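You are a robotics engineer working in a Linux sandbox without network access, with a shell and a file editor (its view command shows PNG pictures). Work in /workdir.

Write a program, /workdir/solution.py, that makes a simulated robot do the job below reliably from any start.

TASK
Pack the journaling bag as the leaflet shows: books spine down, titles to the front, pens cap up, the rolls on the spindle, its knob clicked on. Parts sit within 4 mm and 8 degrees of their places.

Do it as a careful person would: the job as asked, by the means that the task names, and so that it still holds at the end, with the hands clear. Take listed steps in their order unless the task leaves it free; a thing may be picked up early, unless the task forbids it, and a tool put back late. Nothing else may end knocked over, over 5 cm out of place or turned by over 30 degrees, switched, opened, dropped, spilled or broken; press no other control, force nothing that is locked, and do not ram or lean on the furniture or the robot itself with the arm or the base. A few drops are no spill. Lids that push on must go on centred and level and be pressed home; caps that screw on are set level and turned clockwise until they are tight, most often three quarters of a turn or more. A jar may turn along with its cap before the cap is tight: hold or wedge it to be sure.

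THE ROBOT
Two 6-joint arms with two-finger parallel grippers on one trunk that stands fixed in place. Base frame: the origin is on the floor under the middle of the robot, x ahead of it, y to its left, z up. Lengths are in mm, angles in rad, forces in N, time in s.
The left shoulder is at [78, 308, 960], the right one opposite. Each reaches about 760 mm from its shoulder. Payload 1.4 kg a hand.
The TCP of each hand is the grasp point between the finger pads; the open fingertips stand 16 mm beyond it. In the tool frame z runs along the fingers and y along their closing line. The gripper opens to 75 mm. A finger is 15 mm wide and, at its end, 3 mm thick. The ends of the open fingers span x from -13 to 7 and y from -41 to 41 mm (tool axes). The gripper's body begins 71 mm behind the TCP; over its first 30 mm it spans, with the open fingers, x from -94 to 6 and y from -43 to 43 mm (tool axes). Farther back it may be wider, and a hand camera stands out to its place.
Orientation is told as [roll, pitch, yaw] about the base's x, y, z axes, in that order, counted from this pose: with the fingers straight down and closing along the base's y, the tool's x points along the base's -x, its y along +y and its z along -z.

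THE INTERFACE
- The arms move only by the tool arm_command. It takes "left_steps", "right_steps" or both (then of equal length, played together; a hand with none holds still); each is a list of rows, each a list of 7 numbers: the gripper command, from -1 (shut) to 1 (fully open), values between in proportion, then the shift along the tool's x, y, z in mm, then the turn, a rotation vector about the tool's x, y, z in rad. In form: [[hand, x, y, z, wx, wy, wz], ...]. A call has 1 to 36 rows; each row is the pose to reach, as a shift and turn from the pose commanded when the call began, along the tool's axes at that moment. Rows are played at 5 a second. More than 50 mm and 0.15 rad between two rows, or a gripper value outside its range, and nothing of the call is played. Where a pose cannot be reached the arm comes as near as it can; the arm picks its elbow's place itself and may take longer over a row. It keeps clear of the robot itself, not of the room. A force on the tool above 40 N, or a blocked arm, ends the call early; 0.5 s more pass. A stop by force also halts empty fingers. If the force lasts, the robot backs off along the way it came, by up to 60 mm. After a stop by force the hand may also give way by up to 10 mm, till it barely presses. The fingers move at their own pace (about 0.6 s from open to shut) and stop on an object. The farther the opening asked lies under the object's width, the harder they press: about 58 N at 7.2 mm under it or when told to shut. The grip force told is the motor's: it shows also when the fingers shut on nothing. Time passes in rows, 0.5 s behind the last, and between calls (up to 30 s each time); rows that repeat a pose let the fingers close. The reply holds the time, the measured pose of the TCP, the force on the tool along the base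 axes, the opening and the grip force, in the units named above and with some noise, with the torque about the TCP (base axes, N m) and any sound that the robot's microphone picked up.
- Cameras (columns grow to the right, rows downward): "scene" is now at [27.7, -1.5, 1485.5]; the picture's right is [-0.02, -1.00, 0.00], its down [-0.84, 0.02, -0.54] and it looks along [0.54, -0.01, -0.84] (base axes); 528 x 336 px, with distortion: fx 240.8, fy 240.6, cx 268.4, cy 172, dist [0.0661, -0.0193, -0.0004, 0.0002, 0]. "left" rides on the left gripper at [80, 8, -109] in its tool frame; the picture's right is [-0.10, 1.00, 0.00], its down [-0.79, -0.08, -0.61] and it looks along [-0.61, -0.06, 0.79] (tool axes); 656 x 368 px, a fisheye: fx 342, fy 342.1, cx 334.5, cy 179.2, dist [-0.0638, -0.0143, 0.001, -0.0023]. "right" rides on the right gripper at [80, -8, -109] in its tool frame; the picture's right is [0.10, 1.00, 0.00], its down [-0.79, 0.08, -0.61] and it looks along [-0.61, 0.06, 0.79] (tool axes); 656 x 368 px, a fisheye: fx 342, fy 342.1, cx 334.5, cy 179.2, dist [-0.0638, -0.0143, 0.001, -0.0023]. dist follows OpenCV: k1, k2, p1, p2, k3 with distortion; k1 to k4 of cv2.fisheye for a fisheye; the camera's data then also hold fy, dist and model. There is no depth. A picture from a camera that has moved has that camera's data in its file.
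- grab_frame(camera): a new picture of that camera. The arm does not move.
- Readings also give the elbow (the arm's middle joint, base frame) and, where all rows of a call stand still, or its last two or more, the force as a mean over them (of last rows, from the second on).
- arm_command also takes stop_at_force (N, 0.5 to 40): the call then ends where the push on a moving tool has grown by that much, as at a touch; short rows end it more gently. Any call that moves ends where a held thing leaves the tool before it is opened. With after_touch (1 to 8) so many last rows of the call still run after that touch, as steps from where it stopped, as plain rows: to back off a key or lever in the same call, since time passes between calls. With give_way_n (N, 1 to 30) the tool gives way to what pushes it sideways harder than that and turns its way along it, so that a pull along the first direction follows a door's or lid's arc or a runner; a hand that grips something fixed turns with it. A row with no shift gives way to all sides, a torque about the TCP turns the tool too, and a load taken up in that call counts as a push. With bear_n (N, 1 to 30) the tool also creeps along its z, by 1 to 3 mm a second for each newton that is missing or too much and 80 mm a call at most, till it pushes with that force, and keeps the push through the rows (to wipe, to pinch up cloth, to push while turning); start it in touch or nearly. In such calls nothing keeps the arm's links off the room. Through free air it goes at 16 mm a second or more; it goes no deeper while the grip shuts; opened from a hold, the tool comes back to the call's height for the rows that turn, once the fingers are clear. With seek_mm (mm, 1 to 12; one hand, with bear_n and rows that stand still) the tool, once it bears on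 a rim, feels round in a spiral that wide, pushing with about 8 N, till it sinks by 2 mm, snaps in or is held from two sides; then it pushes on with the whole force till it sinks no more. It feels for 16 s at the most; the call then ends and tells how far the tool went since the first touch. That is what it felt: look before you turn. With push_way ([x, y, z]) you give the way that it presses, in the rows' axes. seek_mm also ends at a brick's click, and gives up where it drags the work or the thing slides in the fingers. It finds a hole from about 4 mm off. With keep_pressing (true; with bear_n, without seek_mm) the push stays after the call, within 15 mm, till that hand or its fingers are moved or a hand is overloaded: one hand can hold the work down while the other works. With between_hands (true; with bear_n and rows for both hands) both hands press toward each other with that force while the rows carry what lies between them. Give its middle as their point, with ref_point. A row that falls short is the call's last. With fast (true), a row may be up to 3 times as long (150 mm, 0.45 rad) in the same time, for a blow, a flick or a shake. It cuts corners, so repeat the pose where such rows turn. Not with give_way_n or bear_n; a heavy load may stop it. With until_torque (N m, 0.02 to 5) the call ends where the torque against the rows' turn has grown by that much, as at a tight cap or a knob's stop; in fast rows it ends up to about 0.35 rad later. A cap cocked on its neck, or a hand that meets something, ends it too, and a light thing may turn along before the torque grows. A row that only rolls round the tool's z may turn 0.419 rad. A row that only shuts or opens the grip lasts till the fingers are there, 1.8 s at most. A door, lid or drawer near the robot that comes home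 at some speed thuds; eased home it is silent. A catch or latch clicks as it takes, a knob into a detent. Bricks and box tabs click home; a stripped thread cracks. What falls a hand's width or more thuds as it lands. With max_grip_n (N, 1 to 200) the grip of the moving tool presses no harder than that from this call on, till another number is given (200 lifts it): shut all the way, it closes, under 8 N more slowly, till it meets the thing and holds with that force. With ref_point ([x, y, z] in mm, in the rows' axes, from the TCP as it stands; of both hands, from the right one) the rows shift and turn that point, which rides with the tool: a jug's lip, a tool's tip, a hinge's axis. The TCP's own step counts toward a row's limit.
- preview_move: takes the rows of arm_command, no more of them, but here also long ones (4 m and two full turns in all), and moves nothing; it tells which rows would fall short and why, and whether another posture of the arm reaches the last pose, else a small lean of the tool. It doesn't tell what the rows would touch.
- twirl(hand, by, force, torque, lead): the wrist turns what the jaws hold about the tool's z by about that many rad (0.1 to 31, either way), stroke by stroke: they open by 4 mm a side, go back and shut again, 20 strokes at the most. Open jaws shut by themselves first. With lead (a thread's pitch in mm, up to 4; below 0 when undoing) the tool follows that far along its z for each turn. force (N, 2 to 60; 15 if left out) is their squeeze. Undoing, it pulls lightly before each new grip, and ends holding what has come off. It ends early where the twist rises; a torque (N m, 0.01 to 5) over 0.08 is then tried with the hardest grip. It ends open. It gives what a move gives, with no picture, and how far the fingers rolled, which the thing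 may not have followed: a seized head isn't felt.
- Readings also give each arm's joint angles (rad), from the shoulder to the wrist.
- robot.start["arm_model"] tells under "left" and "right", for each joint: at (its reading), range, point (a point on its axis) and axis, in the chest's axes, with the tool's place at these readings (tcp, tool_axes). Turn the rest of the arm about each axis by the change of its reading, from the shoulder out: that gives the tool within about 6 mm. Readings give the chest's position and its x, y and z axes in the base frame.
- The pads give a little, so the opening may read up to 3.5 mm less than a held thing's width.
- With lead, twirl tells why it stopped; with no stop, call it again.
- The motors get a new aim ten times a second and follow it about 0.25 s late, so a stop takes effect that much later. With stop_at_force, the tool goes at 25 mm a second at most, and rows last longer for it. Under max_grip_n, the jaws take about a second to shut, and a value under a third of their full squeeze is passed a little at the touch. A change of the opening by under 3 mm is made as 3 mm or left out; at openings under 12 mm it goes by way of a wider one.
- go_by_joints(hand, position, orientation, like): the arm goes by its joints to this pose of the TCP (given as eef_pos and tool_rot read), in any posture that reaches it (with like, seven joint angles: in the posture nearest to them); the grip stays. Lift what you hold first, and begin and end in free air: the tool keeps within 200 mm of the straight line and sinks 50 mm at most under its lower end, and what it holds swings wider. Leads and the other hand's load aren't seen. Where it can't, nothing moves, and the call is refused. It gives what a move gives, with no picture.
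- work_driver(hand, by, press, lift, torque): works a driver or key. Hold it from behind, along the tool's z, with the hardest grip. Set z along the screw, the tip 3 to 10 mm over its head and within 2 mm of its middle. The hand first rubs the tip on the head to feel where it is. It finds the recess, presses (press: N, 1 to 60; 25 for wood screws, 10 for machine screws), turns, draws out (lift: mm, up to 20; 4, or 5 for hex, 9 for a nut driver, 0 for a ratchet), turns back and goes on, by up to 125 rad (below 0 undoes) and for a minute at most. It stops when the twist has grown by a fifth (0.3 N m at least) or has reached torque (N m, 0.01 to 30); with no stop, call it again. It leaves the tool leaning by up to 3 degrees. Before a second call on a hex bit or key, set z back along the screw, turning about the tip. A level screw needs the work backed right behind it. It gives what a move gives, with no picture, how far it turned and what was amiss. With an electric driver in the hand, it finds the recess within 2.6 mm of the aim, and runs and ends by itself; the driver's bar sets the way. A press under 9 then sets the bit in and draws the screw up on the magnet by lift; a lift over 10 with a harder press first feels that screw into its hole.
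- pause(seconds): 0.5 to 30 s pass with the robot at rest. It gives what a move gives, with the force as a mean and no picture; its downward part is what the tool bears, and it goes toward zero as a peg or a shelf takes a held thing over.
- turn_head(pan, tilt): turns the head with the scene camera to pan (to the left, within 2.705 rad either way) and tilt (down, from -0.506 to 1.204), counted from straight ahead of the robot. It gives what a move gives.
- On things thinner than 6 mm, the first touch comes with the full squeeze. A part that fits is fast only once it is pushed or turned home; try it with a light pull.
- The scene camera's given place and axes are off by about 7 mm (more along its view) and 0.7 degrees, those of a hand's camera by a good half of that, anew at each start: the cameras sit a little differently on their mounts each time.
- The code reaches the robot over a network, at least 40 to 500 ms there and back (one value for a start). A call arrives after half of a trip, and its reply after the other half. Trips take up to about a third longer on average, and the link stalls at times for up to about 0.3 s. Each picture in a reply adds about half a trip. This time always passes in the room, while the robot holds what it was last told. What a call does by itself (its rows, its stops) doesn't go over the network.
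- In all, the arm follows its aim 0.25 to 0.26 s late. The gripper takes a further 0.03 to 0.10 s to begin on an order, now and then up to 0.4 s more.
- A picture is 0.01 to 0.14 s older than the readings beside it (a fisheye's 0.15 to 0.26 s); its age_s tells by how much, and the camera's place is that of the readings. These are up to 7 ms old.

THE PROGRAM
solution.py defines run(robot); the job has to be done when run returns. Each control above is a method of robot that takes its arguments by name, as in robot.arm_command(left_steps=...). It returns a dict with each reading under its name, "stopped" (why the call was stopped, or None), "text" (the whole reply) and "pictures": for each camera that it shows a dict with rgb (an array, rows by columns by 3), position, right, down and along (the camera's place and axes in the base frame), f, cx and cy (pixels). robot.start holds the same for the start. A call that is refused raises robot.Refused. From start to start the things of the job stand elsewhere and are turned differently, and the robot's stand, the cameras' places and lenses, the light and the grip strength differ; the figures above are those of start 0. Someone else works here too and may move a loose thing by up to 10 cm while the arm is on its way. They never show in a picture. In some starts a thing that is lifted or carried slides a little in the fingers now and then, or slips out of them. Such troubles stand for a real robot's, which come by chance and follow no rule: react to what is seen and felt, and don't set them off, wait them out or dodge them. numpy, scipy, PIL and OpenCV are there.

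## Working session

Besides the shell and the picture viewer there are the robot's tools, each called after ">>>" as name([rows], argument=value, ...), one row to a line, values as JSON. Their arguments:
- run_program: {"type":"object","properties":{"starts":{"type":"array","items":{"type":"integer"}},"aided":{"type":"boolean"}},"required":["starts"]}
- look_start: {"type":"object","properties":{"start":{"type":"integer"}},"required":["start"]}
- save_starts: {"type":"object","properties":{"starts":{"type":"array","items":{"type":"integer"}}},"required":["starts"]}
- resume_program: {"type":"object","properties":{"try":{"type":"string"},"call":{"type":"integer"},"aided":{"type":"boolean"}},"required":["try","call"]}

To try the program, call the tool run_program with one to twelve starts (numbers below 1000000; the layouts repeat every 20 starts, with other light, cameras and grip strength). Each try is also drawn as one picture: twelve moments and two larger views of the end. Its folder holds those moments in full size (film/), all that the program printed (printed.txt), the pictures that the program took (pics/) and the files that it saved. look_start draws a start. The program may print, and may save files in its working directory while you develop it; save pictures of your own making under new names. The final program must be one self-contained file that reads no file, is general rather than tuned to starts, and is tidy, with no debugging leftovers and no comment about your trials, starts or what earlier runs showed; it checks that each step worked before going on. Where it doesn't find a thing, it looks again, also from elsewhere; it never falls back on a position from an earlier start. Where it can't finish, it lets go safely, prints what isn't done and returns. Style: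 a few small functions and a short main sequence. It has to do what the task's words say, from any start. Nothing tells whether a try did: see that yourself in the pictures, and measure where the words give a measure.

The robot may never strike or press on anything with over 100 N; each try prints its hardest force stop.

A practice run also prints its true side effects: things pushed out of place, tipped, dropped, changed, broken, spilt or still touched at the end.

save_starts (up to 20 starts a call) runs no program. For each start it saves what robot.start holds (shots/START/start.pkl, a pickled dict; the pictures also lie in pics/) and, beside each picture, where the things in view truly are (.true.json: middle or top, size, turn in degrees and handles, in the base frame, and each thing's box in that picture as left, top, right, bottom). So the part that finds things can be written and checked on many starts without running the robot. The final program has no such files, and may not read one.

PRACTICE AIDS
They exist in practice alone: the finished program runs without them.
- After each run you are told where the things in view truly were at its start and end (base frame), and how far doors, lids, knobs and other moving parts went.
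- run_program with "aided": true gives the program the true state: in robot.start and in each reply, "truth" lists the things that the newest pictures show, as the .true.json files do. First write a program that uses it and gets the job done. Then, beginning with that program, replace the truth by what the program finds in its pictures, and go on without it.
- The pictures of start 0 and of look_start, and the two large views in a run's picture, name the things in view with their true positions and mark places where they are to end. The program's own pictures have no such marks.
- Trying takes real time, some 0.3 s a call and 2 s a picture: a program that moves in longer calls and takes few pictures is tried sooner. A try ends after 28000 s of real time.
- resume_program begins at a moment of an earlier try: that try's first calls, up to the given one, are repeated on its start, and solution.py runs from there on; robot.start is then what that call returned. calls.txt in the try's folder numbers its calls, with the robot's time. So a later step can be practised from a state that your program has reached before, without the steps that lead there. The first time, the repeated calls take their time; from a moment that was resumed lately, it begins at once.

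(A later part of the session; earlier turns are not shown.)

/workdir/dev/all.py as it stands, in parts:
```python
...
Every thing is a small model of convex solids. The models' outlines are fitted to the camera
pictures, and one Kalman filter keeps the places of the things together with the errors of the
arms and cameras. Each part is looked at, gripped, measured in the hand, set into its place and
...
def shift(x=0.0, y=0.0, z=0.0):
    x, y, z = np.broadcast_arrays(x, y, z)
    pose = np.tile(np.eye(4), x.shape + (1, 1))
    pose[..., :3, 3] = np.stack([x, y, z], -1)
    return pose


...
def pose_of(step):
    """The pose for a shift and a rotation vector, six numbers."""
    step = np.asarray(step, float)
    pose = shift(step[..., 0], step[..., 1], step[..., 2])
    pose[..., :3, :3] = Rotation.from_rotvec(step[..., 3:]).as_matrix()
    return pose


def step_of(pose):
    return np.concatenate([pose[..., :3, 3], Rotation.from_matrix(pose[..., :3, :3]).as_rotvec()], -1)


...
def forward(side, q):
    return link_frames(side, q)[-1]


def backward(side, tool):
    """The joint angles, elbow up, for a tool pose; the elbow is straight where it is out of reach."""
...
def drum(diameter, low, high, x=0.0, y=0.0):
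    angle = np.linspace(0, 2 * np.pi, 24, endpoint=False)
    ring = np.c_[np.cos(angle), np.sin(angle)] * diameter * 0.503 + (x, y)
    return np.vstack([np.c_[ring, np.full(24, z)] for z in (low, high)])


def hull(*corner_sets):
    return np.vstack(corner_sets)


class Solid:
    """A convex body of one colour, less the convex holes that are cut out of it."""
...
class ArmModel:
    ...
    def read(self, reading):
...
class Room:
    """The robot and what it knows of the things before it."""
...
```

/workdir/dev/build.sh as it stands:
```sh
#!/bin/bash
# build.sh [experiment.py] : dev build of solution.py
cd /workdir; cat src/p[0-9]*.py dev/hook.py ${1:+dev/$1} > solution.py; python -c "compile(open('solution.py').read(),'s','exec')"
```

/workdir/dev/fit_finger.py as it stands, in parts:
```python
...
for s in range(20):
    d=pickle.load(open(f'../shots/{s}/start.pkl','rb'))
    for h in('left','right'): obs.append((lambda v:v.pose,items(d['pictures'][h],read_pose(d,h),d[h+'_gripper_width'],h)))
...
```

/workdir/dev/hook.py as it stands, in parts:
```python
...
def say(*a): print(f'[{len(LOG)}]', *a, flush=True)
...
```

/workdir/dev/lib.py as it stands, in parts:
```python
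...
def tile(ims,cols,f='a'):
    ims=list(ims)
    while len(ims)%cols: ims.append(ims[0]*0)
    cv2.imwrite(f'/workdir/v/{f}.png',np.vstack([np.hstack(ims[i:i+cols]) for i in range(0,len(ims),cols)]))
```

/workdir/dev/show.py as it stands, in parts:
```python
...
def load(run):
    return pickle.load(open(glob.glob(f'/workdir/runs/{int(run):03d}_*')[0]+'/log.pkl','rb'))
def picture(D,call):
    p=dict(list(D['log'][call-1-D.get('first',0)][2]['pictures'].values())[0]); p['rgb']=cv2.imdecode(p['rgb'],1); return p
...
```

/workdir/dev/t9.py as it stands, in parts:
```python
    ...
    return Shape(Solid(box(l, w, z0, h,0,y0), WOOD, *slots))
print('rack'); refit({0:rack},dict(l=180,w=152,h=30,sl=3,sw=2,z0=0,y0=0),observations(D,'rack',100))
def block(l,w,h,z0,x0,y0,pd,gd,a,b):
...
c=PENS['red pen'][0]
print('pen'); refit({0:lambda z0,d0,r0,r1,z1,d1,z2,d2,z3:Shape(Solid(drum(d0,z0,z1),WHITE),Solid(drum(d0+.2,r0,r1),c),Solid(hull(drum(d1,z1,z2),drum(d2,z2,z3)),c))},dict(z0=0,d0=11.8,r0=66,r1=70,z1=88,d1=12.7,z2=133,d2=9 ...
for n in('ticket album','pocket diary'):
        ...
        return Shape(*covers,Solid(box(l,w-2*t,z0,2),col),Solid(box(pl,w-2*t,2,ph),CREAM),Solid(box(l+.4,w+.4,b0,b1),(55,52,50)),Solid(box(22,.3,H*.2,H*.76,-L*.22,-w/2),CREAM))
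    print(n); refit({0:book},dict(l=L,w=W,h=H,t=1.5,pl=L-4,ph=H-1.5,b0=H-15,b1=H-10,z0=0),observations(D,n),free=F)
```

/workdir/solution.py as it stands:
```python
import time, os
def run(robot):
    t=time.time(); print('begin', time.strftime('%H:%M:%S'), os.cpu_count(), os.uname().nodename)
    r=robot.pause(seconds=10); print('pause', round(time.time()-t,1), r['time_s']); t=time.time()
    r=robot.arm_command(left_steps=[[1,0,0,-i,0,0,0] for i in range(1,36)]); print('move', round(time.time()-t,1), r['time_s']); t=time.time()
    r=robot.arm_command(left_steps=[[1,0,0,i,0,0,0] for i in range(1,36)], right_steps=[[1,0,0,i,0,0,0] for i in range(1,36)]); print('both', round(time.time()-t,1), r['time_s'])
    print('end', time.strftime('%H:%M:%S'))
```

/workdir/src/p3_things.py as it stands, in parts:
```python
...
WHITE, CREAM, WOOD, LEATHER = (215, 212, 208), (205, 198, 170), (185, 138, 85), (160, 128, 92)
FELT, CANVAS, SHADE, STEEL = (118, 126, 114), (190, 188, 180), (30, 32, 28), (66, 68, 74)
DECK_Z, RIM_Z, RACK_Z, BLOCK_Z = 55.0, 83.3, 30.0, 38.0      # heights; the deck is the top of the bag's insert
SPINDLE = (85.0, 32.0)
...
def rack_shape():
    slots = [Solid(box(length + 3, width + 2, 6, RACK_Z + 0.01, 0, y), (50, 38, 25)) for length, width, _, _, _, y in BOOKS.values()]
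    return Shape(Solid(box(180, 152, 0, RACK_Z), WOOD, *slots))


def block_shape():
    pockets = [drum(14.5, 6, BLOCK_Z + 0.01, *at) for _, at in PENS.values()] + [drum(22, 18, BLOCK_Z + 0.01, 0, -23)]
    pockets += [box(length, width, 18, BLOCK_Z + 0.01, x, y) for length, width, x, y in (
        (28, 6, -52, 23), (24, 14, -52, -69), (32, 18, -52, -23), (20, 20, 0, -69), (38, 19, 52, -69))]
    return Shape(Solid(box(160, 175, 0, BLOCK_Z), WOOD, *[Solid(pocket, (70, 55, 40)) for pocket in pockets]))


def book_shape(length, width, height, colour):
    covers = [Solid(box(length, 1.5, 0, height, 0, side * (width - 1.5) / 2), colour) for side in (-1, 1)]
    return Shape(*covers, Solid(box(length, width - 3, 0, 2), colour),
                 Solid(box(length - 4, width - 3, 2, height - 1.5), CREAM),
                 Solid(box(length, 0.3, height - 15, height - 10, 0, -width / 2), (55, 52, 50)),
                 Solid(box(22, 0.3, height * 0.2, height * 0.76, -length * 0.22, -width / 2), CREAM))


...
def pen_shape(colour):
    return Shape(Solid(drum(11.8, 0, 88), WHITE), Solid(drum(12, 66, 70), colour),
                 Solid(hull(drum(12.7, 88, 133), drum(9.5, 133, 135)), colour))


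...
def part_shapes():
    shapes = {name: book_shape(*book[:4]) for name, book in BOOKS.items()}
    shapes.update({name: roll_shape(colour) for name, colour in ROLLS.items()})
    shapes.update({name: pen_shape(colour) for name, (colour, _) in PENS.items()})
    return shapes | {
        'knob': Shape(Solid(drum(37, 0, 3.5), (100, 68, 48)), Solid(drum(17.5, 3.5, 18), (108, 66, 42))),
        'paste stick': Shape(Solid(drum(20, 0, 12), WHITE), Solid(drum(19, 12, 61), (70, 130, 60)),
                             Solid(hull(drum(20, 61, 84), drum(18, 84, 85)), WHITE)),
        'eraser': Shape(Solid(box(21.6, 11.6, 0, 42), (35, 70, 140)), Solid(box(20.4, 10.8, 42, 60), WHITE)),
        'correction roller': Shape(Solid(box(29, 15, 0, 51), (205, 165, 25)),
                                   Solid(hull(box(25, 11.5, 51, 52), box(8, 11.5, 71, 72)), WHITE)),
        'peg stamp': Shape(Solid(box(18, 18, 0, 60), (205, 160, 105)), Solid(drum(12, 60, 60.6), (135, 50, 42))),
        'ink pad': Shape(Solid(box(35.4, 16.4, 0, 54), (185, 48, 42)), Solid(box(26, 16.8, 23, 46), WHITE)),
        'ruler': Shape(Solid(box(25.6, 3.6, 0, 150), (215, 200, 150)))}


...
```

```bash
cd /workdir; python - <<'E'
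s=open('src/p3_things.py').read()
s=s.replace("55.0, 83.3, 30.0, 38.0","55.0, 83.3, 28.0, 36.0")
s=s.replace("box(length + 3, width + 2, 6, RACK_Z","box(length + 4, width + 3, 6, RACK_Z").replace("box(180, 152,","box(180, 150,")
s=s.replace("drum(14.5, 6,","drum(14.7, 6,").replace("drum(22, 18,","drum(22.3, 18,")
s=s.replace("Solid(box(length - 4, width - 3, 2, height - 1.5), CREAM),","Solid(box(length - 4.5, width - 3, 2, height - 3), CREAM),")
s=s.replace("Solid(box(length, 0.3, height - 15, height - 10, 0, -width / 2), (55, 52, 50))","Solid(box(length + 0.4, width + 0.4, height - 16, height - 11), (55, 52, 50))")
open('src/p3_things.py','w').write(s)
E
cd dev; export OMP_NUM_THREADS=1 OPENBLAS_NUM_THREADS=1; python replay10.py | cut -c1-120; sed -i 's/h=30,sl=3,sw=2/h=28,sl=4,sw=3/; s/w=152/w=150/; s/h=38/h=36/; s/pl=L-4,ph=H-1.5,b0=H-15,b1=H-10/pl=L-4.5,ph=H-3,b0=H-16,b1=H-11/; s/r0=66,r1=70/r0=62,r1=67/' t9.py; python t9.py
```

```text
7 l bag:0.55/2377/21.6 rack:0.47/91/2.2 block:0.42/219/2.7 
9 l bag:0.61/3755/2.8 rack:0.54/90/0.5 block:0.42/495/0.6 
11 l bag:0.52/2030/2.5 rack:0.47/250/1.7 block:0.48/208/1.0 
13 l bag:0.56/2202/1.4 block:0.44/244/0.5 
16 r bag:0.53/3379/21.3 rack:0.46/468/0.6 
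18 r bag:0.58/2389/2.8 rack:0.37/243/0.3 
20 r bag:0.50/1903/6.5 rack:0.40/153/0.2 block:0.46/493/1.8 
22 r bag:0.62/3230/1.7 block:0.41/486/0.3 
25 l bag:0.51/682/1.0 rack:0.44/571/1.3 ticket:0.39/756/0.7 
27 l bag:0.41/189/0.7 rack:0.33/438/0.5 ticket:0.37/1113/0.9 
33 l bag:0.56/2559/1.6 ticket:0.47/840/2.1 [ 1.82 -0.9  25.63]
36 l bag:0.57/2928/1.5 block:0.40/66/0.8 ticket:0.46/877/0.4 [ 1.45 -3.4   2.11]
41 l bag:0.56/3533/1.2 ticket:0.40/737/0.3 [  1.33   0.3  -38.32]
44 l bag:0.55/2960/0.5 block:0.43/76/0.2 ticket:0.53/625/3.5 
46 l bag:0.40/907/1.9 rack:0.50/562/1.1 block:0.34/109/0.3 pocket:0.34/565/0.8 
48 l bag:0.39/396/0.3 rack:0.46/800/0.3 block:0.18/67/0.0 pocket:0.31/975/1.0 
52 l bag:0.50/1535/0.7 block:0.44/95/0.1 pocket:0.39/844/1.9 [ 0.33 -2.06 74.65]
55 l bag:0.51/2306/0.7 pocket:0.42/826/0.6 [ 1.58 -1.49  7.55]
60 l bag:0.51/2789/0.6 pocket:0.40/795/0.2 [ -0.5   -1.32 -30.43]
63 l bag:0.50/2254/1.1 block:0.43/69/0.1 pocket:0.37/534/1.8 
66 r bag:0.51/1539/3.5 rack:0.35/61/0.3 block:0.52/1075/0.7 eraser:0.60/219/0.4 
68 r bag:0.41/1067/1.2 block:0.44/1223/0.5 eraser:0.55/267/0.3 
74 r bag:0.57/2938/1.8 rack:0.49/555/0.9 block:0.33/92/0.1 eraser:0.34/222/1.0 [ 3.42  2.68 50.43]
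77 r bag:0.55/2739/0.5 rack:0.50/734/0.3 eraser:0.38/162/0.1 [0.67 0.24 4.46]
81 r bag:0.54/2687/1.3 rack:0.49/702/0.5 eraser:0.36/150/0.1 [ 2.52  1.76 -1.38]
85 r bag:0.55/2712/1.0 rack:0.48/692/0.5 eraser:0.35/152/0.0 [ 1.81  2.94 -1.4 ]
91 r bag:0.52/2502/1.3 rack:0.49/740/0.5 eraser:0.41/65/0.1 [ -0.35   1.63 -22.57]
94 r bag:0.56/3039/1.1 rack:0.51/714/0.4 eraser:0.39/159/0.4 
96 r bag:0.48/1112/4.2 block:0.49/1101/1.1 paste :0.50/194/0.3 
98 r bag:0.50/610/1.1 block:0.44/1176/0.4 paste :0.45/294/0.1 
103 r bag:0.52/2353/2.4 paste :0.46/295/2.1 [-0.8   1.33 52.94]
106 r bag:0.54/2520/0.9 paste :0.50/301/0.2 [-0.58  0.99  8.74]
110 r bag:0.52/2438/0.8 paste :0.45/287/0.1 [ 4.03  1.78 -0.58]
114 r bag:0.52/2478/0.6 paste :0.43/287/0.1 [ 4.43  0.25 -0.24]
119 r bag:0.53/2446/0.4 paste :0.43/287/0.1 [ 2.61  0.69 -0.16]
124 r bag:0.53/2470/0.2 paste :0.43/285/0.0 [ 1.73  2.69 -0.03]
127 r bag:0.46/2457/2.1 paste :0.43/258/0.0 [ 2.38  3.03 -1.3 ]
130 r bag:0.49/2598/2.3 paste :0.15/156/0.0 
132 r bag:0.44/1224/0.8 block:0.52/666/0.2 ruler:0.52/127/0.1 
134 r bag:0.48/708/0.9 block:0.51/831/0.6 ruler:0.42/257/0.2 
140 r bag:0.50/2103/2.9 rack:0.35/78/0.3 ruler:0.42/239/1.3 [ 6.32  2.3  26.31]
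143 r bag:0.49/2291/0.7 ruler:0.40/250/0.1 [ 3.27 -0.26  8.32]
147 r bag:0.50/2330/1.1 ruler:0.39/215/0.3 [ 3.05  0.77 -1.09]
152 r bag:0.50/2277/0.6 rack:0.34/67/0.2 ruler:0.40/216/0.2 [ 3.38  2.25 -1.08]
158 r bag:0.52/2620/1.2 ruler:0.44/188/0.1 [  1.38  -0.05 -46.07]
161 r bag:0.52/2348/0.7 rack:0.36/61/0.2 ruler:0.48/191/0.5 
163 r bag:0.55/305/1.3 block:0.50/1140/1.0 red pe:0.34/157/0.1 
165 r bag:0.32/71/0.3 block:0.49/1171/0.4 red pe:0.36/252/0.0 
170 r bag:0.45/2322/3.0 rack:0.39/212/2.9 block:0.52/273/0.8 red pe:0.36/223/0.5 [ 4.15  7.05 67.33]
173 r bag:0.43/2591/1.2 rack:0.38/235/0.9 block:0.46/192/1.1 red pe:0.36/208/0.1 [-8.52 13.78  7.41]
178 r bag:0.41/2492/2.2 rack:0.36/251/0.7 block:0.50/113/0.3 red pe:0.37/183/0.1 [  0.52  -1.06 -46.09]
181 r bag:0.40/2708/3.1 rack:0.37/233/1.1 block:0.53/99/0.6 red pe:0.43/147/4.0 
[  5.82  -7.31   2.47  -4.42  -5.23 -12.12  -5.16  -0.85   0.56   4.5   -8.46  -0.75   8.97  12.18   0.3   -6.95  -2.58 
[ -7.58  -4.05  -1.73  44.28  14.69 -22.83   0.12   4.51  -4.44  -1.12 -17.4    0.96  16.54   7.7   40.6   29.07  -2.61 
rack
 q 0.44 n 18  l=180.0, w=150.1, h=27.6, sl=4.5, sw=3.0, z0=1.0?, y0=0.1
block
 q 0.47 n 18  l=160.1, w=175.0, h=35.9, z0=1.3, x0=0.0, y0=-0.1, pd=14.7, gd=22.3, a=0.3, b=0.1
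paste
 q 0.46 n 9  z0=0.7?, d0=20.0, z1=12.7, d1=19.2, z2=60.2, d2=19.5, z3=84.3, d3=18.0?, z4=85.0?
eraser
 q 0.44 n 8  z0=1.1?, l0=21.0, w0=13.1?, z1=41.6, l1=20.4, w1=10.1?, z2=60.2
ruler
 q 0.43 n 8  z0=0.5?, l=26.0?, w=3.7, z1=149.7
pen
 q 0.37 n 6  z0=1.4?, d0=12.5, r0=60.7?, r1=66.9?, z1=88.5?, d1=12.7, z2=133.0, d2=9.5?, z3=135.0?
ticket album
 q 0.46 n 6  l=126.1?, w=10.0, h=80.9, t=1.4, pl=120.7, ph=77.1, b0=65.2, b1=69.0?, z0=0.6?
pocket diary
 q 0.39 n 6  l=140.2?, w=11.9, h=92.7, t=1.3, pl=135.4?, ph=89.1, b0=76.3, b1=81.5?, z0=-1.5?
```

```bash
cd /workdir; python - <<'E'
s=open('src/p3_things.py').read()
s=s.replace("height - 3), CREAM","height - 3.5), CREAM").replace("drum(11.8, 0, 88), WHITE), Solid(drum(12, 66, 70)","drum(12, 0, 88), WHITE), Solid(drum(12.2, 61, 67)")
s=s.replace("drum(20, 0, 12), WHITE), Solid(drum(19, 12, 61)","drum(20, 0, 12.4), WHITE), Solid(drum(19.2, 12.4, 60.2)").replace("hull(drum(20, 61, 84)","hull(drum(19.7, 60.2, 84)")
open('src/p3_things.py','w').write(s)
E
cd dev; cat > t.py <<'E'
from show import *
from scipy.optimize import least_squares
D=load(sys.argv[1] if len(sys.argv)>1 else 10)
def rd(r,h):
    p=shift(*r[h+'_eef_pos']); p[:3,:3]=Rotation.from_euler('xyz',r[h+'_tool_rot']).as_matrix(); return p@DOWN
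for h,side in(('left',-1),('right',1)):
    C0=rd(D['start'],h); rec=[]; rel=np.eye(4); q=backward(side,C0)
    for i,(w,kw,r) in enumerate(D['log'],1):
        if w=='arm_command' and h+'_steps' in kw:
            rows=rel@pose_of(np.array(kw[h+'_steps'])[:,1:]); rel=rows[-1]; q2=backward(side,rd(r,h)); rec.append((i,rows,q,q2,np.array(r[h+'_force']),kw[h+'_steps'][-1][0],r[h+'_gripper_width'])); q=q2
    def res(x): return np.array([backward(side,C0@pose_of(x)@rows[-1])-q2 for i,rows,q,q2,*_ in rec])
    x=least_squares(lambda x:res(x).ravel()*100,np.zeros(6),loss='soft_l1',x_scale=[1,1,1,.01,.01,.01]).x; print(h,x*(1,1,1,1e3,1e3,1e3))
    for (i,rows,q,q2,F,g,wd),e in zip(rec,res(x)):
        c=backward(side,C0@pose_of(x)@rows); last=c[-1]-c[max(-5,-len(c))]
        print(f'{i:3d} n{len(rows):2d} {"H" if g==-1 else " "} err',' '.join(f'{v*1e3:4.0f}' for v in e),'| moved',' '.join(f'{v*1e3:5.0f}' for v in q2-q),'| last',' '.join(f'{v*1e3:4.0f}' for v in last),'| q',q2[1:4].round(1))
E
python t.py | head -100
```

```text
left [-0.43  0.41  0.84 -4.9   0.4   1.03]
  1 n17   err   -3   -8   -6   14   -3   -7 | moved -1528  -175    34   114    11  -521 | last -234  -27    4   18   -0  -80 | q [0.1 1.6 1.5]
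  5 n19   err    2   13  -10   -3   11  -10 | moved   985   351  -417   -21    26  -747 | last  218   76  -90   -5    8 -167 | q [0.4 1.2 1.5]
  6 n18   err    3   20  -12   -1    9  -10 | moved   875   295  -353   -26    31  -668 | last  110   38  -44   -3    3  -84 | q [0.7 0.8 1.4]
  8 n27   err    0  -13    3   -5   13   11 | moved    -3   -90   200  -205   193  2233 | last   -0   -8   16  -17   16  186 | q [0.6 1.  1.2]
 10 n13   err   -2   -9    3    9   -6   -6 | moved  -779  -302   353   120  -447 -1059 | last -178  -69   81   27 -105 -244 | q [0.3 1.4 1.4]
 12 n20   err    5   20  -19    9   -5   -9 | moved   460   420  -551    45  -192 -1079 | last   54   50  -65    5  -23 -128 | q [0.7 0.8 1.4]
 14 n34   err   -1  -12    4    8   11    8 | moved -1509  -669   747   100   398  1364 | last  -98  -44   49    6   26   89 | q [0.1 1.5 1.5]
 24 n30   err    2   15   -2   -1   -8  -11 | moved  1274   142   453  -630  -269 -1248 | last   94   10   33  -46  -21  -93 | q [0.2 2.  0.9]
 26 n 7   err   -0   12    7   -6   -2   -6 | moved    -8    87   100  -173   -12   -25 | last    4   53   58 -111    0    4 | q [0.3 2.1 0.7]
 28 n13   err    2   -2   -2    0    3   -3 | moved    18     2    -5    -1    26    16 | last   -3   -8    7   -5   -5   -5 | q [0.3 2.1 0.7]
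 29 n13   err    1   -1   -5    4    2   -0 | moved     4    -6     3    -4     0    -3 | last   -3   -8    7   -5   -5   -5 | q [0.3 2.1 0.7]
 30 n 3 H err   -0   -1   -6    2    0   -1 | moved     1     0     1     1     1     1 | last    0    0    0    0    0    0 | q [0.3 2.1 0.7]
 31 n 8 H err   -3  -13  -11    4    0   -6 | moved    -3   -80  -100   180    -0    -0 | last   -2  -28  -42   70   -0   -2 | q [0.2 2.  0.9]
 32 n16 H err    6   43  -68   34    9    6 | moved   325   868 -1521   585   -12   182 | last    3  208 -156   55    8    1 | q [1.1 0.5 1.5]
 34 n 6 H err    4  -18   -2   -5   10    4 | moved     9    -6   100   -78    15    12 | last    0  -64  136  -95    0    0 | q [1.1 0.6 1.4]
 35 n13 H err   -0   -4  -10    2    3    1 | moved    -1    -2     7    -5     0    -3 | last   -3    8   -8    5   -5   -5 | q [1.1 0.6 1.4]
 37 n13 H err   -1    1  -22   11    4    1 | moved    -2   -17    26   -24     1     3 | last   -3    8   -8    6   -5   -5 | q [1.  0.6 1.4]
 38 n13 H err   -0    5  -18    6    2   -0 | moved    -1    -2   -10     9     2     2 | last   -3    9   -8    6   -5   -5 | q [1.  0.6 1.4]
 39 n10 H err    0  -13   -5   -3   -3   -2 | moved     3   -10    98   -84    -0    -0 | last    1   -5   32  -28    0    1 | q [1.  0.7 1.3]
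 40 n10 H err   -0   17   25  -39   -7   -1 | moved     3   -10   127  -121     2     1 | last    1   19   37  -42    0    1 | q [1.  0.8 1.2]
 42 n 3   err   -1   16   29  -43  -10   -1 | moved     0     1    -5     4     2     0 | last    0    0    0    0    0    0 | q [1.  0.8 1.2]
 43 n 7   err   -1   27  -18   17   -3   -4 | moved    -4    -1  -154   136    -7    -1 | last   -2   36 -108   99   -0   -2 | q [1.  0.7 1.3]
 45 n13   err   -6   18   -1   -1   -3   -9 | moved  -439  -758  1171  -356  -147  -264 | last  -48  -38  226 -155  -17  -29 | q [0.3 1.8 0.9]
 47 n 8   err   -5   13    5   -9   -8   -8 | moved    -8    70   121  -184   -12   -27 | last    1   37   50  -88    0    1 | q [0.3 2.  0.8]
 49 n 3 H err   -6   10    4   -5   -8   -9 | moved     0     3     1    -4     0     0 | last    0    0    0    0    0    0 | q [0.3 2.  0.7]
 50 n 8 H err   -1  -20  -10    2   -5   -8 | moved    -6   -64  -104   175    -3    -3 | last   -1  -23  -44   67   -0   -1 | q [0.3 1.9 0.9]
 51 n14 H err    1   -4   19  -19    7    6 | moved   383   692 -1426   551     9   243 | last   59  159 -166   19    9   38 | q [1.  0.4 1.5]
 53 n10 H err    3    2  -22    0    5    2 | moved     7   104    74   -91    10    11 | last    1   46   10  -22    2    1 | q [1.1 0.5 1.4]
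 54 n13 H err   -1   -7    7  -11   -0    0 | moved    -1     9   -26    10    -1    -4 | last   -3    9   -8    6   -5   -5 | q [1.1 0.5 1.4]
 56 n13 H err   -1  -16   -2   -2   -3   -2 | moved    -0   -10    50   -35     8     2 | last   -3    9   -8    6   -5   -5 | q [1.1 0.5 1.4]
 57 n13 H err    0    4   -4   -2   -0   -2 | moved    -3   -36    12    -5    -7    -2 | last   -3    9   -8    6   -5   -5 | q [1.  0.5 1.4]
 58 n14 H err   -1  -27   12  -14    2   -1 | moved     2     4   115   -91     4    -1 | last    0   -7   35  -28    0    0 | q [1.  0.7 1.3]
 59 n 6 H err    1  -26    4   -6   -2   -1 | moved     2   -10    73   -64     0     0 | last    1   -6   44  -39    0    1 | q [1.  0.7 1.2]
 61 n 3   err    3  -27    2   -5   -1   -1 | moved    -2     1     1    -1    -0     0 | last    0    0    0    0    0    0 | q [1.  0.7 1.2]
 62 n 7   err   -0  -48  116  -62   -3   -3 | moved    -1    91  -419   294    -1    -1 | last   -3   18 -154  111   -3   -2 | q [1.1 0.3 1.5]
 64 n32   err    2  -10   -1    5   13   14 | moved -1562 -1072  1252   -12   385  1102 | last -107  -70   77    4   28   77 | q [0.  1.6 1.5]
right [ 0.38  0.22  0.01  1.45  0.8  -1.11]
  2 n16   err   -4   -9    7    3   -4   -4 | moved -1460   -63     6    31    21  -462 | last -230   -9    1    4    1  -73 | q [0.1 1.6 1.5]
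 15 n22   err    4   -4   20   -9    3   -0 | moved  1591   628  -770   -41     3    74 | last  141   54  -66   -4    1    6 | q [0.7 0.8 1.5]
 17 n15   err   -2  -13    4   -1   -8   -6 | moved  -233  -127   252   -99  -413 -1236 | last  -38  -18   36  -15  -68 -204 | q [0.6 1.  1.4]
 19 n16   err   -5  -19   12    1    8   10 | moved  -564  -179   221    57   180   622 | last  -87  -28   35    7   28   96 | q [0.4 1.3 1.4]
 21 n15   err    5    5    3   -3   10    6 | moved  1029   241  -325    23   613  1875 | last  160   37  -49    3   95  290 | q [0.6 0.9 1.4]
 23 n24   err   -3  -14    9    5   -4   -4 | moved -1838  -471   538    56  -411 -1339 | last -217  -55   62    8  -49 -158 | q [0.1 1.5 1.5]
 65 n15   err    8  -14   11   -5    7    2 | moved  1094   -70   689  -895   -13    60 | last  183  -12  115 -149   -0    9 | q [0.1 2.2 0.6]
 67 n 8   err    4    6   12  -11    4   -0 | moved     5   115   120  -226     1   -13 | last    1   53   45  -99    1    2 | q [0.2 2.3 0.4]
 69 n13   err    3    0   -4    2    2    1 | moved    -2    -4     5    -3    10    -2 | last   -3    8   -7    5   -5   -5 | q [0.2 2.3 0.4]
 70 n13   err   -3   -2   -2    1   -2   -2 | moved     7     3    -5     2     4     5 | last   -3    8   -7    5   -5   -5 | q [0.2 2.3 0.4]
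 71 n 3 H err   -2   -0   -4    3   -2   -4 | moved    -1    -1     2    -2     0     1 | last    0    0    0    0    0    0 | q [0.2 2.3 0.4]
 72 n 7 H err   -2  -12  -10    4   -2   -5 | moved    -3   -76   -68   146    -0    -1 | last   -1  -35  -35   70   -0   -1 | q [0.1 2.2 0.5]
 73 n16 H err    8    8   -4    5    9    9 | moved   714   845 -1545   784   201   886 | last  120  151 -241  103   34  149 | q [1.  0.7 1.3]
 75 n 9 H err   -2  -17    3   -4   -3    4 | moved    -1     1   178  -167   -21     1 | last    1   -4   77  -73    0    1 | q [1.  0.8 1.1]
 76 n13 H err    2   -4   -1    3   -0    1 | moved    -1    -0     1    -3     3    -0 | last   -3    8   -7    5   -5    5 | q [1.  0.9 1.1]
 78 n13 H err   -0   -4    7   -6   -1   -2 | moved    -4     8   -20    15    -3     4 | last   -3    8   -7    5   -5    5 | q [1.  0.8 1.1]
 79 n13 H err    1   -6   18  -13   -3   -0 | moved    -2     1    -5     2     1    -4 | last   -3    8   -7    5   -5    5 | q [1.  0.8 1.1]
 80 n10 H err   -5   23   24  -37   -7    2 | moved    -3   -19    70   -54    -2     2 | last    0    9   19  -21    0    0 | q [0.9 0.9 1.1]
 82 n 7 H err   -1   10  -15    7   -7   -2 | moved    -5     5   -41    38    -5    -4 | last   -0   -7  -33   35   -0   -0 | q [1.  0.9 1.1]
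 83 n13 H err    1   -4    9   -6   -0    0 | moved     3    12   -12     3    -0     1 | last   -3    8   -7    5   -5    5 | q [1.  0.8 1.1]
 84 n10 H err    5   36   13  -23    5    4 | moved     4   -20    60   -51    -2    -3 | last    0    8   16  -19    0    0 | q [0.9 0.9 1.1]
 86 n 7 H err    5   11   -8    5    3    1 | moved     3    -3   -49    46     4    -0 | last   -0   -8  -33   36   -0   -0 | q [0.9 0.9 1.1]
 87 n13 H err    1   -1   12   -9   -2    0 | moved    -0    18    -9     3     1     3 | last   -3    8   -7    5   -5    5 | q [1.  0.8 1.1]
 88 n13 H err    0    0    7   -7   -1   -2 | moved     0     1     5    -2    -1     2 | last   -3    8   -7    5   -5    5 | q [1.  0.8 1.1]
 89 n 9 H err    1   11   10   -6    1   -4 | moved     1    10    60   -70     0     1 | last    0    8   18  -20    0    0 | q [1.  0.9 1.1]
 90 n 6 H err    2   15   29  -27    3   -2 | moved    -0     4    21   -27    -0    -1 | last    0    6   26  -32    0    0 | q [1.  0.9 1. ]
 92 n 3   err    1   14   15  -15    2   -3 | moved     1     1    14   -12     1     1 | last    0    0    0    0    0    0 | q [1.  0.9 1. ]
 93 n 7   err    2   -7  -22   15    2   -3 | moved    -1   -18  -130   150     0    -1 | last   -0    2  -86   88   -0   -0 | q [1.  0.8 1.2]
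 95 n26   err   -0    9   14   -9   -4   -2 | moved  -673  -754  1039  -153   -55 -2678 | last  -31   12  144 -122   -2 -127 | q [0.2 1.9 1. ]
 97 n10   err   -0   13    4   -0    5   -4 | moved   -11   109   211  -332     3    -8 | last    1   46   49  -94    0    1 | q [0.3 2.1 0.7]
 99 n13   err    1   -3    0    1    1    0 | moved     8     4    -5     4    13     6 | last   -3    8   -7    5   -5    5 | q [0.3 2.1 0.7]
100 n 3 H err    1   -2   -0    1    1    1 | moved    -1    -0     0    -0    -0    -1 | last    0    0    0    0    0    0 | q [0.3 2.1 0.7]
101 n 7 H err    2  -17   -7    6    0    1 | moved    -0   -59   -67   129     0    -0 | last   -0  -28  -35   63   -0   -0 | q [0.3 2.  0.8]
102 n15 H err   -0   -2   17  -15   -7    2 | moved   414   397  -829   540   -37   874 | last   -9   80  117 -132   -9    0 | q [0.7 1.2 1.4]
104 n 8 H err   -0   14   11   -9   -4   -3 | moved    -1    10   145  -158    -4    -2 | last    0   10   50  -60   -0    0 | q [0.7 1.3 1.2]
105 n13 H err    0   -3   -3    3   -1   -1 | moved     2     4     9    -9     3    -1 | last   -3   -8    7   -5   -5   -5 | q [0.7 1.3 1.2]
107 n13 H err   -2   -6    4   -3   -2    1 | moved    -4    -2     8     4     5   -14 | last   -3   -8    7   -5   -5   -5 | q [0.7 1.3 1.2]
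108 n13 H err   -1   -5   -1    1    1    2 | moved    -2    -3     7    -5    -4    -0 | last   -3   -8    7   -5   -5   -5 | q [0.7 1.3 1.2]
109 n10 H err   -4   15   32  -29    3    0 | moved    -6    10    17   -36     2     6 | last    0    5   13  -18   -0    0 | q [0.7 1.4 1.2]
111 n 7 H err   -3  -18  -13   11   -2    0 | moved    -1   -10   -20    38    -0    -2 | last   -0  -14  -24   32    0   -0 | q [0.7 1.3 1.2]
112 n13 H err   -1   -2   -5    4   -0    2 | moved     3    -1     3    -5    -0    -3 | last   -3   -8    7   -5   -5   -5 | q [0.7 1.3 1.2]
113 n10 H err    2   20   24  -28   -2    2 | moved     6     8    22   -33     2     1 | last    0    5   13  -18   -0    0 | q [0.7 1.4 1.2]
115 n 7 H err    3  -19   -2    3   -7   -0 | moved    -1    -5   -36    44    -4    -4 | last   -0  -12  -25   33    0   -0 | q [0.7 1.3 1.2]
116 n13 H err   -1    1   -8    3    1    1 | moved    -0    -5    17   -11    -1     3 | last   -3   -8    7   -5   -5   -5 | q [0.7 1.3 1.2]
117 n13 H err    0   -1   -1    1   -0    1 | moved    -1     4   -11     2     1     0 | last   -3   -8    7   -5   -5   -5 | q [0.7 1.3 1.2]
118 n10 H err   -3   18   31  -31    0    0 | moved    -1    11    21   -33    -1     1 | last    0    5   13  -18   -0    0 | q [0.7 1.3 1.2]
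120 n 7 H err   -2  -18  -10    9    1    3 | moved    -5    -9   -21    36     0    -4 | last   -0  -10  -25   33    0   -0 | q [0.7 1.3 1.2]
121 n13 H err   -0   -2   -1    4    0    2 | moved     3    -0     1    -5     1     2 | last   -3   -8    7   -5   -5   -5 | q [0.7 1.3 1.2]
122 n13 H err   -1   -3   -7    1    0    1 | moved     0     0     7     4    -0     1 | last   -3   -8    7   -5   -5   -5 | q [0.7 1.3 1.2]
123 n10 H err    1   21   21  -20   -3   -1 | moved     7     5    19   -46     5     3 | last    0    5   13  -18   -0    0 | q [0.7 1.4 1.1]
125 n 7 H err    2  -19   -0   -0   -2   -2 | moved    -2    -4   -41    55    -2    -1 | last   -0  -12  -24   32    0   -0 | q [0.7 1.3 1.2]
126 n11 H err   -7   52   55  -83  -22   -2 | moved    10     2    58   -72    22     4 | last    0   13   21  -35   -0    0 | q [0.7 1.4 1.1]
128 n 3   err   -1    8   12  -10  -10   -2 | moved    -5    45    43   -74   -11     0 | last    0    0    0    0    0    0 | q [0.7 1.4 1.1]
129 n 7   err   -1  -20   -6    5   -6   -1 | moved    -2   -48  -103   152    -5    -3 | last   -1  -20  -57   78    0   -1 | q [0.7 1.3 1.2]
131 n 8   err   -7  -17    9   -4  -12   -5 | moved  -345  -231    86    53  -124  -532 | last -163 -103   69   -6  -58 -251 | q [0.4 1.4 1.3]
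133 n 8   err   -3   11    9   -7   -2   -3 | moved    -8    92    70  -116    -3   -14 | last    1   15   84  -99   -0    1 | q [0.5 1.5 1.1]
135 n13   err    1   -5    3    0    1   -1 | moved     2     5    -2    -1     2    13 | last   -3   -8    7   -5   -5   -5 | q [0.5 1.5 1.1]
136 n13   err    1   -4   -1   -2   -0    2 | moved     2    -2     8     2     3    -5 | last   -3   -8    7   -5   -5   -5 | q [0.5 1.5 1.1]
137 n 3 H err    1   -4    1   -2   -0    2 | moved     0     1    -2     1    -0     0 | last    0    0    0    0    0    0 | q [0.5 1.5 1.1]
138 n 8 H err    2  -15  -14   10    2    1 | moved    -2   -24  -138   160    -2    -0 | last   -1   -5  -63   68    0   -1 | q [0.5 1.3 1.3]
139 n15 H err   -0   17  -14    4   -5   -4 | moved   396   169  -405   176     4   583 | last   -6  201 -102   28  -10   -6 | q [0.7 0.9 1.5]
141 n 5 H err    2  -17    5   -6   -5   -1 | moved    10     1    68   -58    -4    -3 | last    1  -43  101  -84    0    1 | q [0.7 1.  1.4]Exception ignored on flushing sys.stdout:
BrokenPipeError: [Errno 32] Broken pipe
```

```bash
cd /workdir/dev; python - <<'E'
from lib import *
ims=[]
for s in range(20):
    st=pickle.load(open(f'../shots/{s}/start.pkl','rb')); im=np.asarray(st['pictures']['scene']['rgb'])[...,::-1]
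    im=cv2.resize(np.clip(im[70:310,60:480]*1.25,0,255).astype(np.uint8),None,fx=1.18,fy=1.18,interpolation=cv2.INTER_CUBIC); cv2.putText(im,str(s),(4,16),0,.6,(0,255,255),2); ims.append(im)
tile(ims,4)
E
```

```text
(no output)
```

View /workdir/v/a.png

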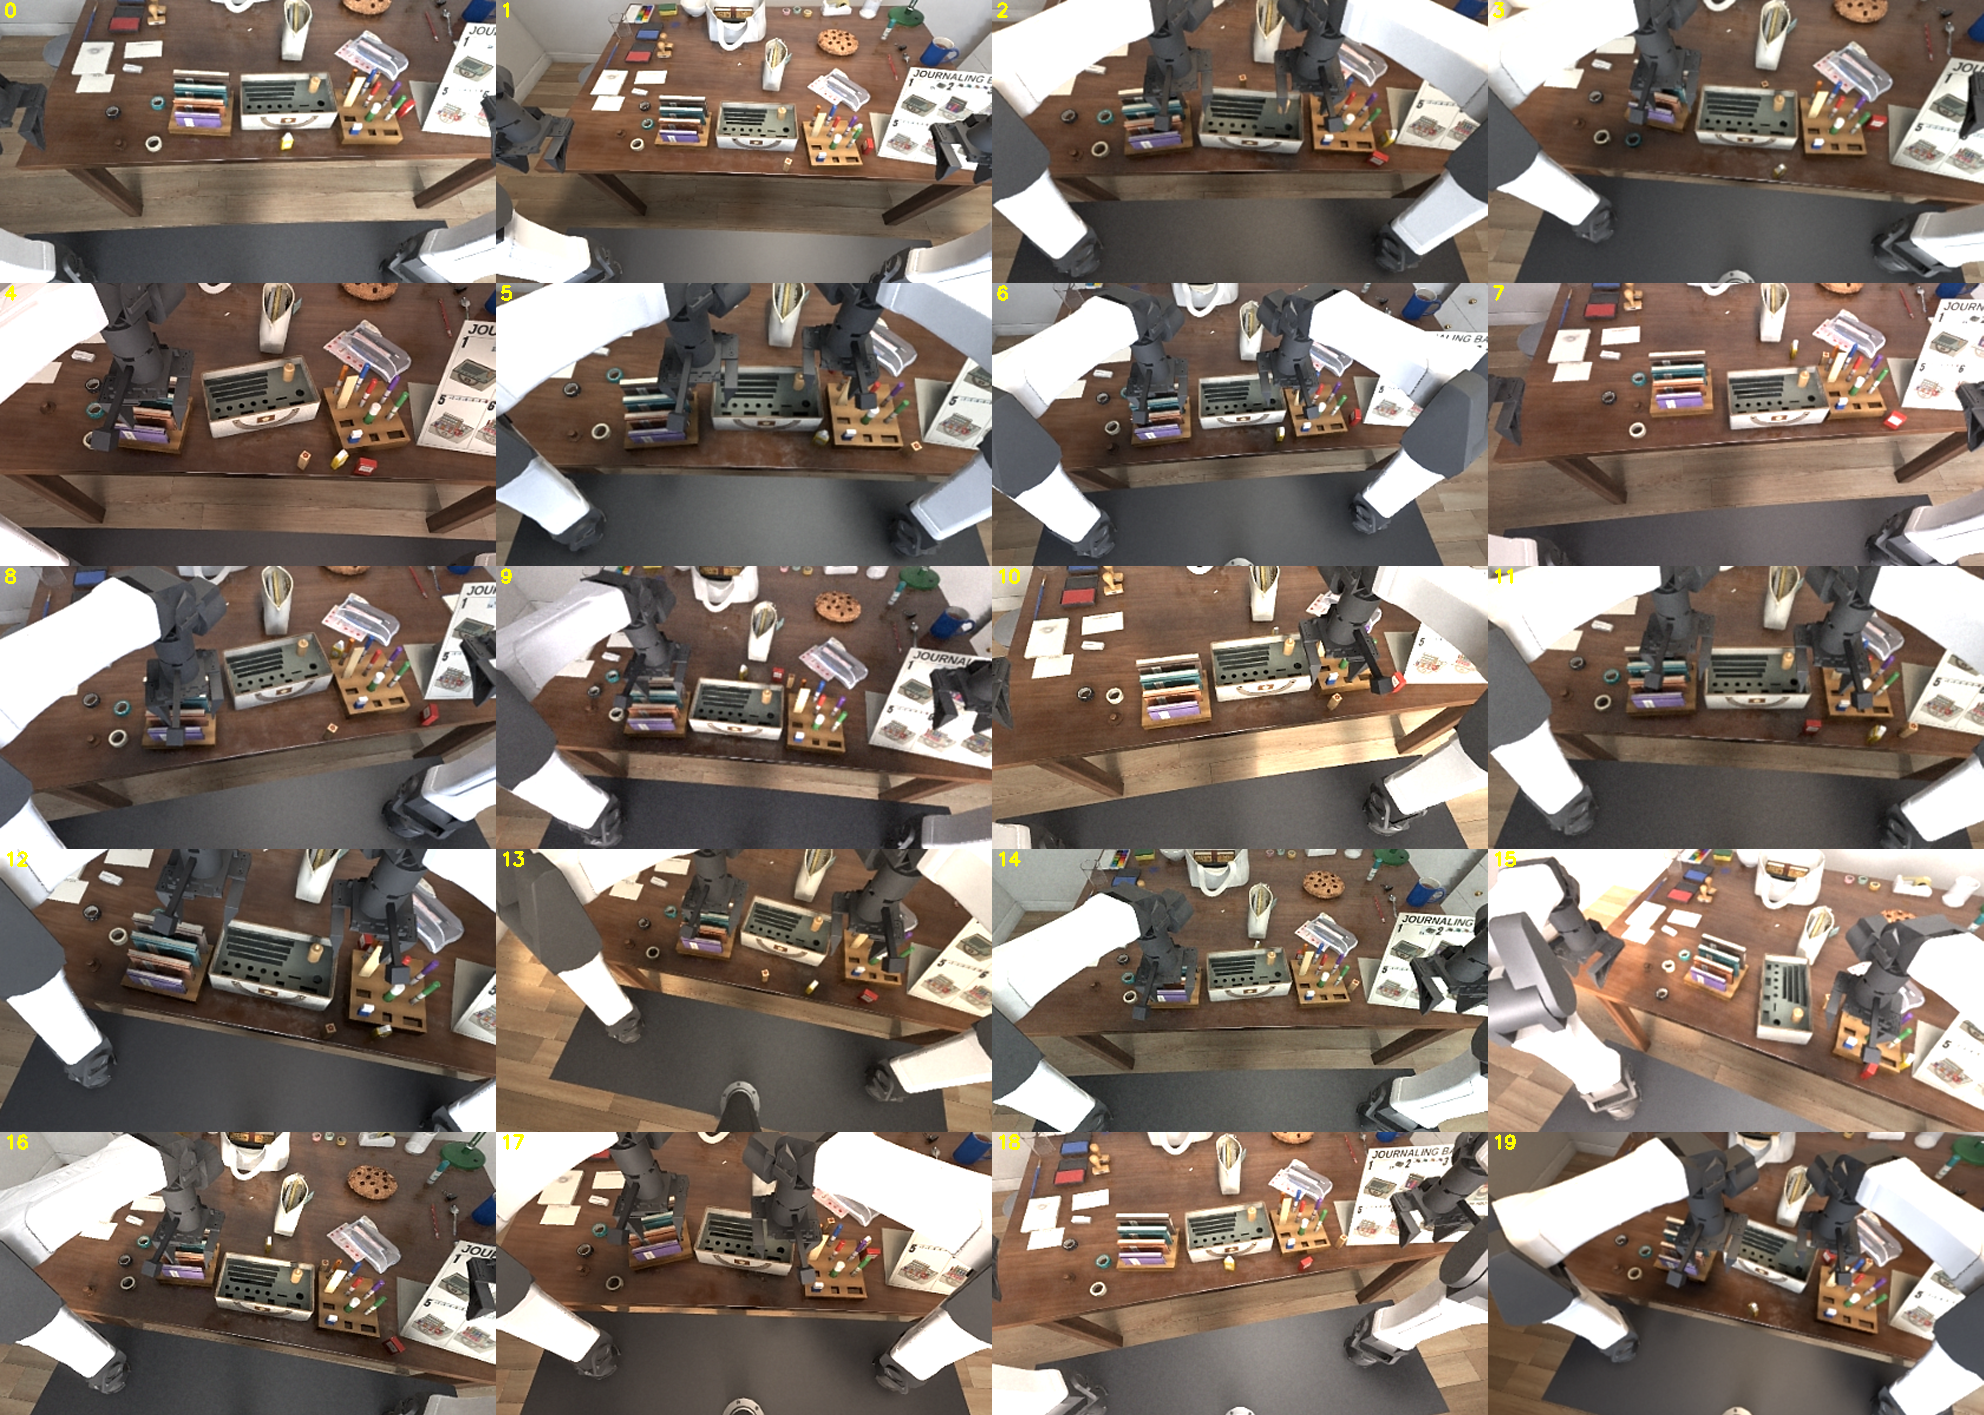

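```bash
cd /workdir/dev; python t.py | tail -16; python - <<'E'
from show import *
D=load(10)
for j in D['start']['arm_model']['right']['joints'] if 'joints' in D['start']['arm_model']['right'] else []: print(j)
for c in (168,169,171,172,175,176,177): r=D['log'][c-1][2]; print(c,r['right_joint angles'],[l for l in r['text'].split('\n') if not any(l.startswith(k) for k in('left_','right_','chest','head','time'))])
print(D['log'][38][2].keys())
fs=sorted(glob.glob('../runs/010_start13/pics/*.png')); print(len(fs),fs[:6],len(D['shots']))
for f in fs[3:6]: print(f,[np.abs(cv2.imread(f)[...,::-1].astype(int)-picture(D,c)['rgb']).max() if cv2.imread(f).shape==picture(D,c)['rgb'].shape else None for c in (4,7,9)])
E
df -h /workdir | tail -1; du -sh ../runs
```

```text
159 n 3   err   -1    7    7   -8   -0    1 | moved    -1     1    -0     1    -1    -1 | last    0    0    0    0    0    0 | q [0.7 1.2 1.2]
160 n 7   err   -3    3  -19   11   -0   -1 | moved    -1    -5  -166   172     0    -2 | last   -1   14  -96   92   -0   -1 | q [0.7 1.1 1.4]
162 n11   err   -5  -12    5   -3   10   -3 | moved  -412  -209   438  -193   268  -583 | last -111  -59  133  -64   73 -156 | q [0.5 1.5 1.2]
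164 n 7   err   -3   10    9   -4    9   -5 | moved    -7    43   152  -203     9    -3 | last    2   30   70 -100   -0    2 | q [0.5 1.6 1. ]
166 n 3 H err   -3   10    8   -4    9   -3 | moved    -0     1     1     0    -0    -2 | last    0    0    0    0    0    0 | q [0.5 1.7 1. ]
167 n 8 H err   -6  -17   -9    4    8   -5 | moved     0   -45  -116   165     1    -1 | last   -1  -14  -50   65    0   -1 | q [0.5 1.5 1.1]
168 n19 H err    4   18  -20    1   -6    6 | moved   197    61  -545   315  -219  1429 | last   52   70  -73   -5  -76  422 | q [0.5 1.  1.5]
169 n19 H err    6    2   12   -7   -7   14 | moved   221   314  -344   -14  -323  1791 | last   26   35  -37   -2  -38  211 | q [0.8 0.6 1.4]
171 n10 H err    4   18  -15   70    8    5 | moved    15   184  -133   -13     4    17 | last    3   72  -88   44    6    3 | q [1.  0.5 1.4]
172 n13 H err    3  -10    6   46   -0    2 | moved    -2     7     4     9     6    -2 | last   -3    8   -8    5   -5    5 | q [1.  0.5 1.4]
174 n13 H err    2    1   -6   71   -2   -2 | moved     6   -19    25     8     0     7 | last   -3    7   -4    4   -5    5 | q [1.  0.5 1.4]
175 n13 H err    0    3    2   92   -2   -1 | moved     0     6   -13     4    -2    -5 | last   -3    6   -3    3   -4    5 | q [1.  0.5 1.4]
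176 n14 H err    4   10   -2   78    4    0 | moved     4    -3    57    -7     3     8 | last    0  -33   31  -25   -0    0 | q [1.  0.6 1.4]
177 n10 H err    3   -7   18   75    5   -1 | moved     1   -44   254  -210    -0     2 | last    0   -8   61  -53   -0    0 | q [1.  0.8 1.2]
179 n 3   err    4   -8   19   45    6   -5 | moved    -0     1    -1    31    -1     4 | last    0    0    0    0    0    0 | q [1.  0.8 1.3]
180 n 7   err    2   31  -40  103   -8   -7 | moved    -2    55  -260   192    14    -2 | last   -2   52 -190  137    0   -2 | q [1.  0.6 1.5]
168 [0.349, 0.517, 0.0, 0.99, 1.45, 1.593, -0.023] ["right joints allow a turn about the tool's z of: [2.094, -2.094]"]
169 [0.571, 0.829, 0.0, 0.649, 1.436, 1.272, 1.77] ["right joints allow a turn about the tool's z of: [0.175, -0.175]"]
171 [0.585, 1.018, 0.0, 0.506, 1.429, 1.276, 1.784] ["right joints allow a turn about the tool's z of: [0.175, 0.0]"]
172 [0.583, 1.021, 0.0, 0.518, 1.433, 1.281, 1.782] ["right joints allow a turn about the tool's z of: [0.175, 0.0]"]
175 [0.588, 1.007, 0.0, 0.531, 1.443, 1.279, 1.784] ["right joints allow a turn about the tool's z of: [0.175, 0.0]"]
176 [0.593, 1.005, 0.0, 0.585, 1.438, 1.281, 1.791] ["right joints allow a turn about the tool's z of: [0.175, 0.0]"]
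177 [0.593, 0.962, 0.0, 0.836, 1.229, 1.281, 1.794] ["right joints allow a turn about the tool's z of: [0.175, -0.524]"]
dict_keys(['stopped', 'text', 'time_s', 'left_eef_pos', 'left_tool_rot', 'left_force', 'left_wrist_torque', 'left_gripper_width', 'left_finger_force', 'left_joint angles', 'left_elbow', 'right_eef_pos', 'right_tool_rot', 'right_force', 'right_wrist_torque', 'right_gripper_width', 'right_finger_force', 'right_joint angles', 'right_elbow', "left joints allow a turn about the tool's z of", 'chest position', 'chest axes', 'head pan, tilt', 'pictures'])
56 ['../runs/010_start13/pics/000_left.png', '../runs/010_start13/pics/000_right.png', '../runs/010_start13/pics/000_scene.png', '../runs/010_start13/pics/005_scene.png', '../runs/010_start13/pics/009_left.png', '../runs/010_start13/pics/012_left.png'] 53
../runs/010_start13/pics/005_scene.png [np.int64(0), None, None]
../runs/010_start13/pics/009_left.png [None, np.int64(0), np.int64(223)]
../runs/010_start13/pics/012_left.png [None, np.int64(223), np.int64(0)]
/dev/vda        252G  2.4G   79G   3% /
284M	../runs
```

```bash
cd /workdir/dev; cat > e2.py <<'E'
def experiment(robot):
    room=Room(robot); arm=room.arms[1]; base=forward(1,arm.joints)
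    def prev(path):
        st=step_of(inverse(base)@forward(1,np.array(path))); r=robot.preview_move(right_steps=np.c_[np.ones(len(st)),st].tolist()); return r
    first=True
    for q2,q3 in((.9,.55),(.5,1.1)):
      for j6 in(1.0,1.28,1.57,1.86):
        for j7 in(-1.9,-1.2,0,1.2,1.8):
            path=[(.3,q2,q3,p,j6,j7) for p in np.linspace(1.2,1.6,21)]
            r=prev(path)
            say(q2,j6,j7,r['text'][:260].replace('\n',' | '))
    say(prev([(.3,.9,e,1.0,1.57,0) for e in np.linspace(.6,.2,21)])['text'][:400])
    say(robot.start['arm_model']['right'])
E
bash build.sh e2.py
```

```text
(no output)
```

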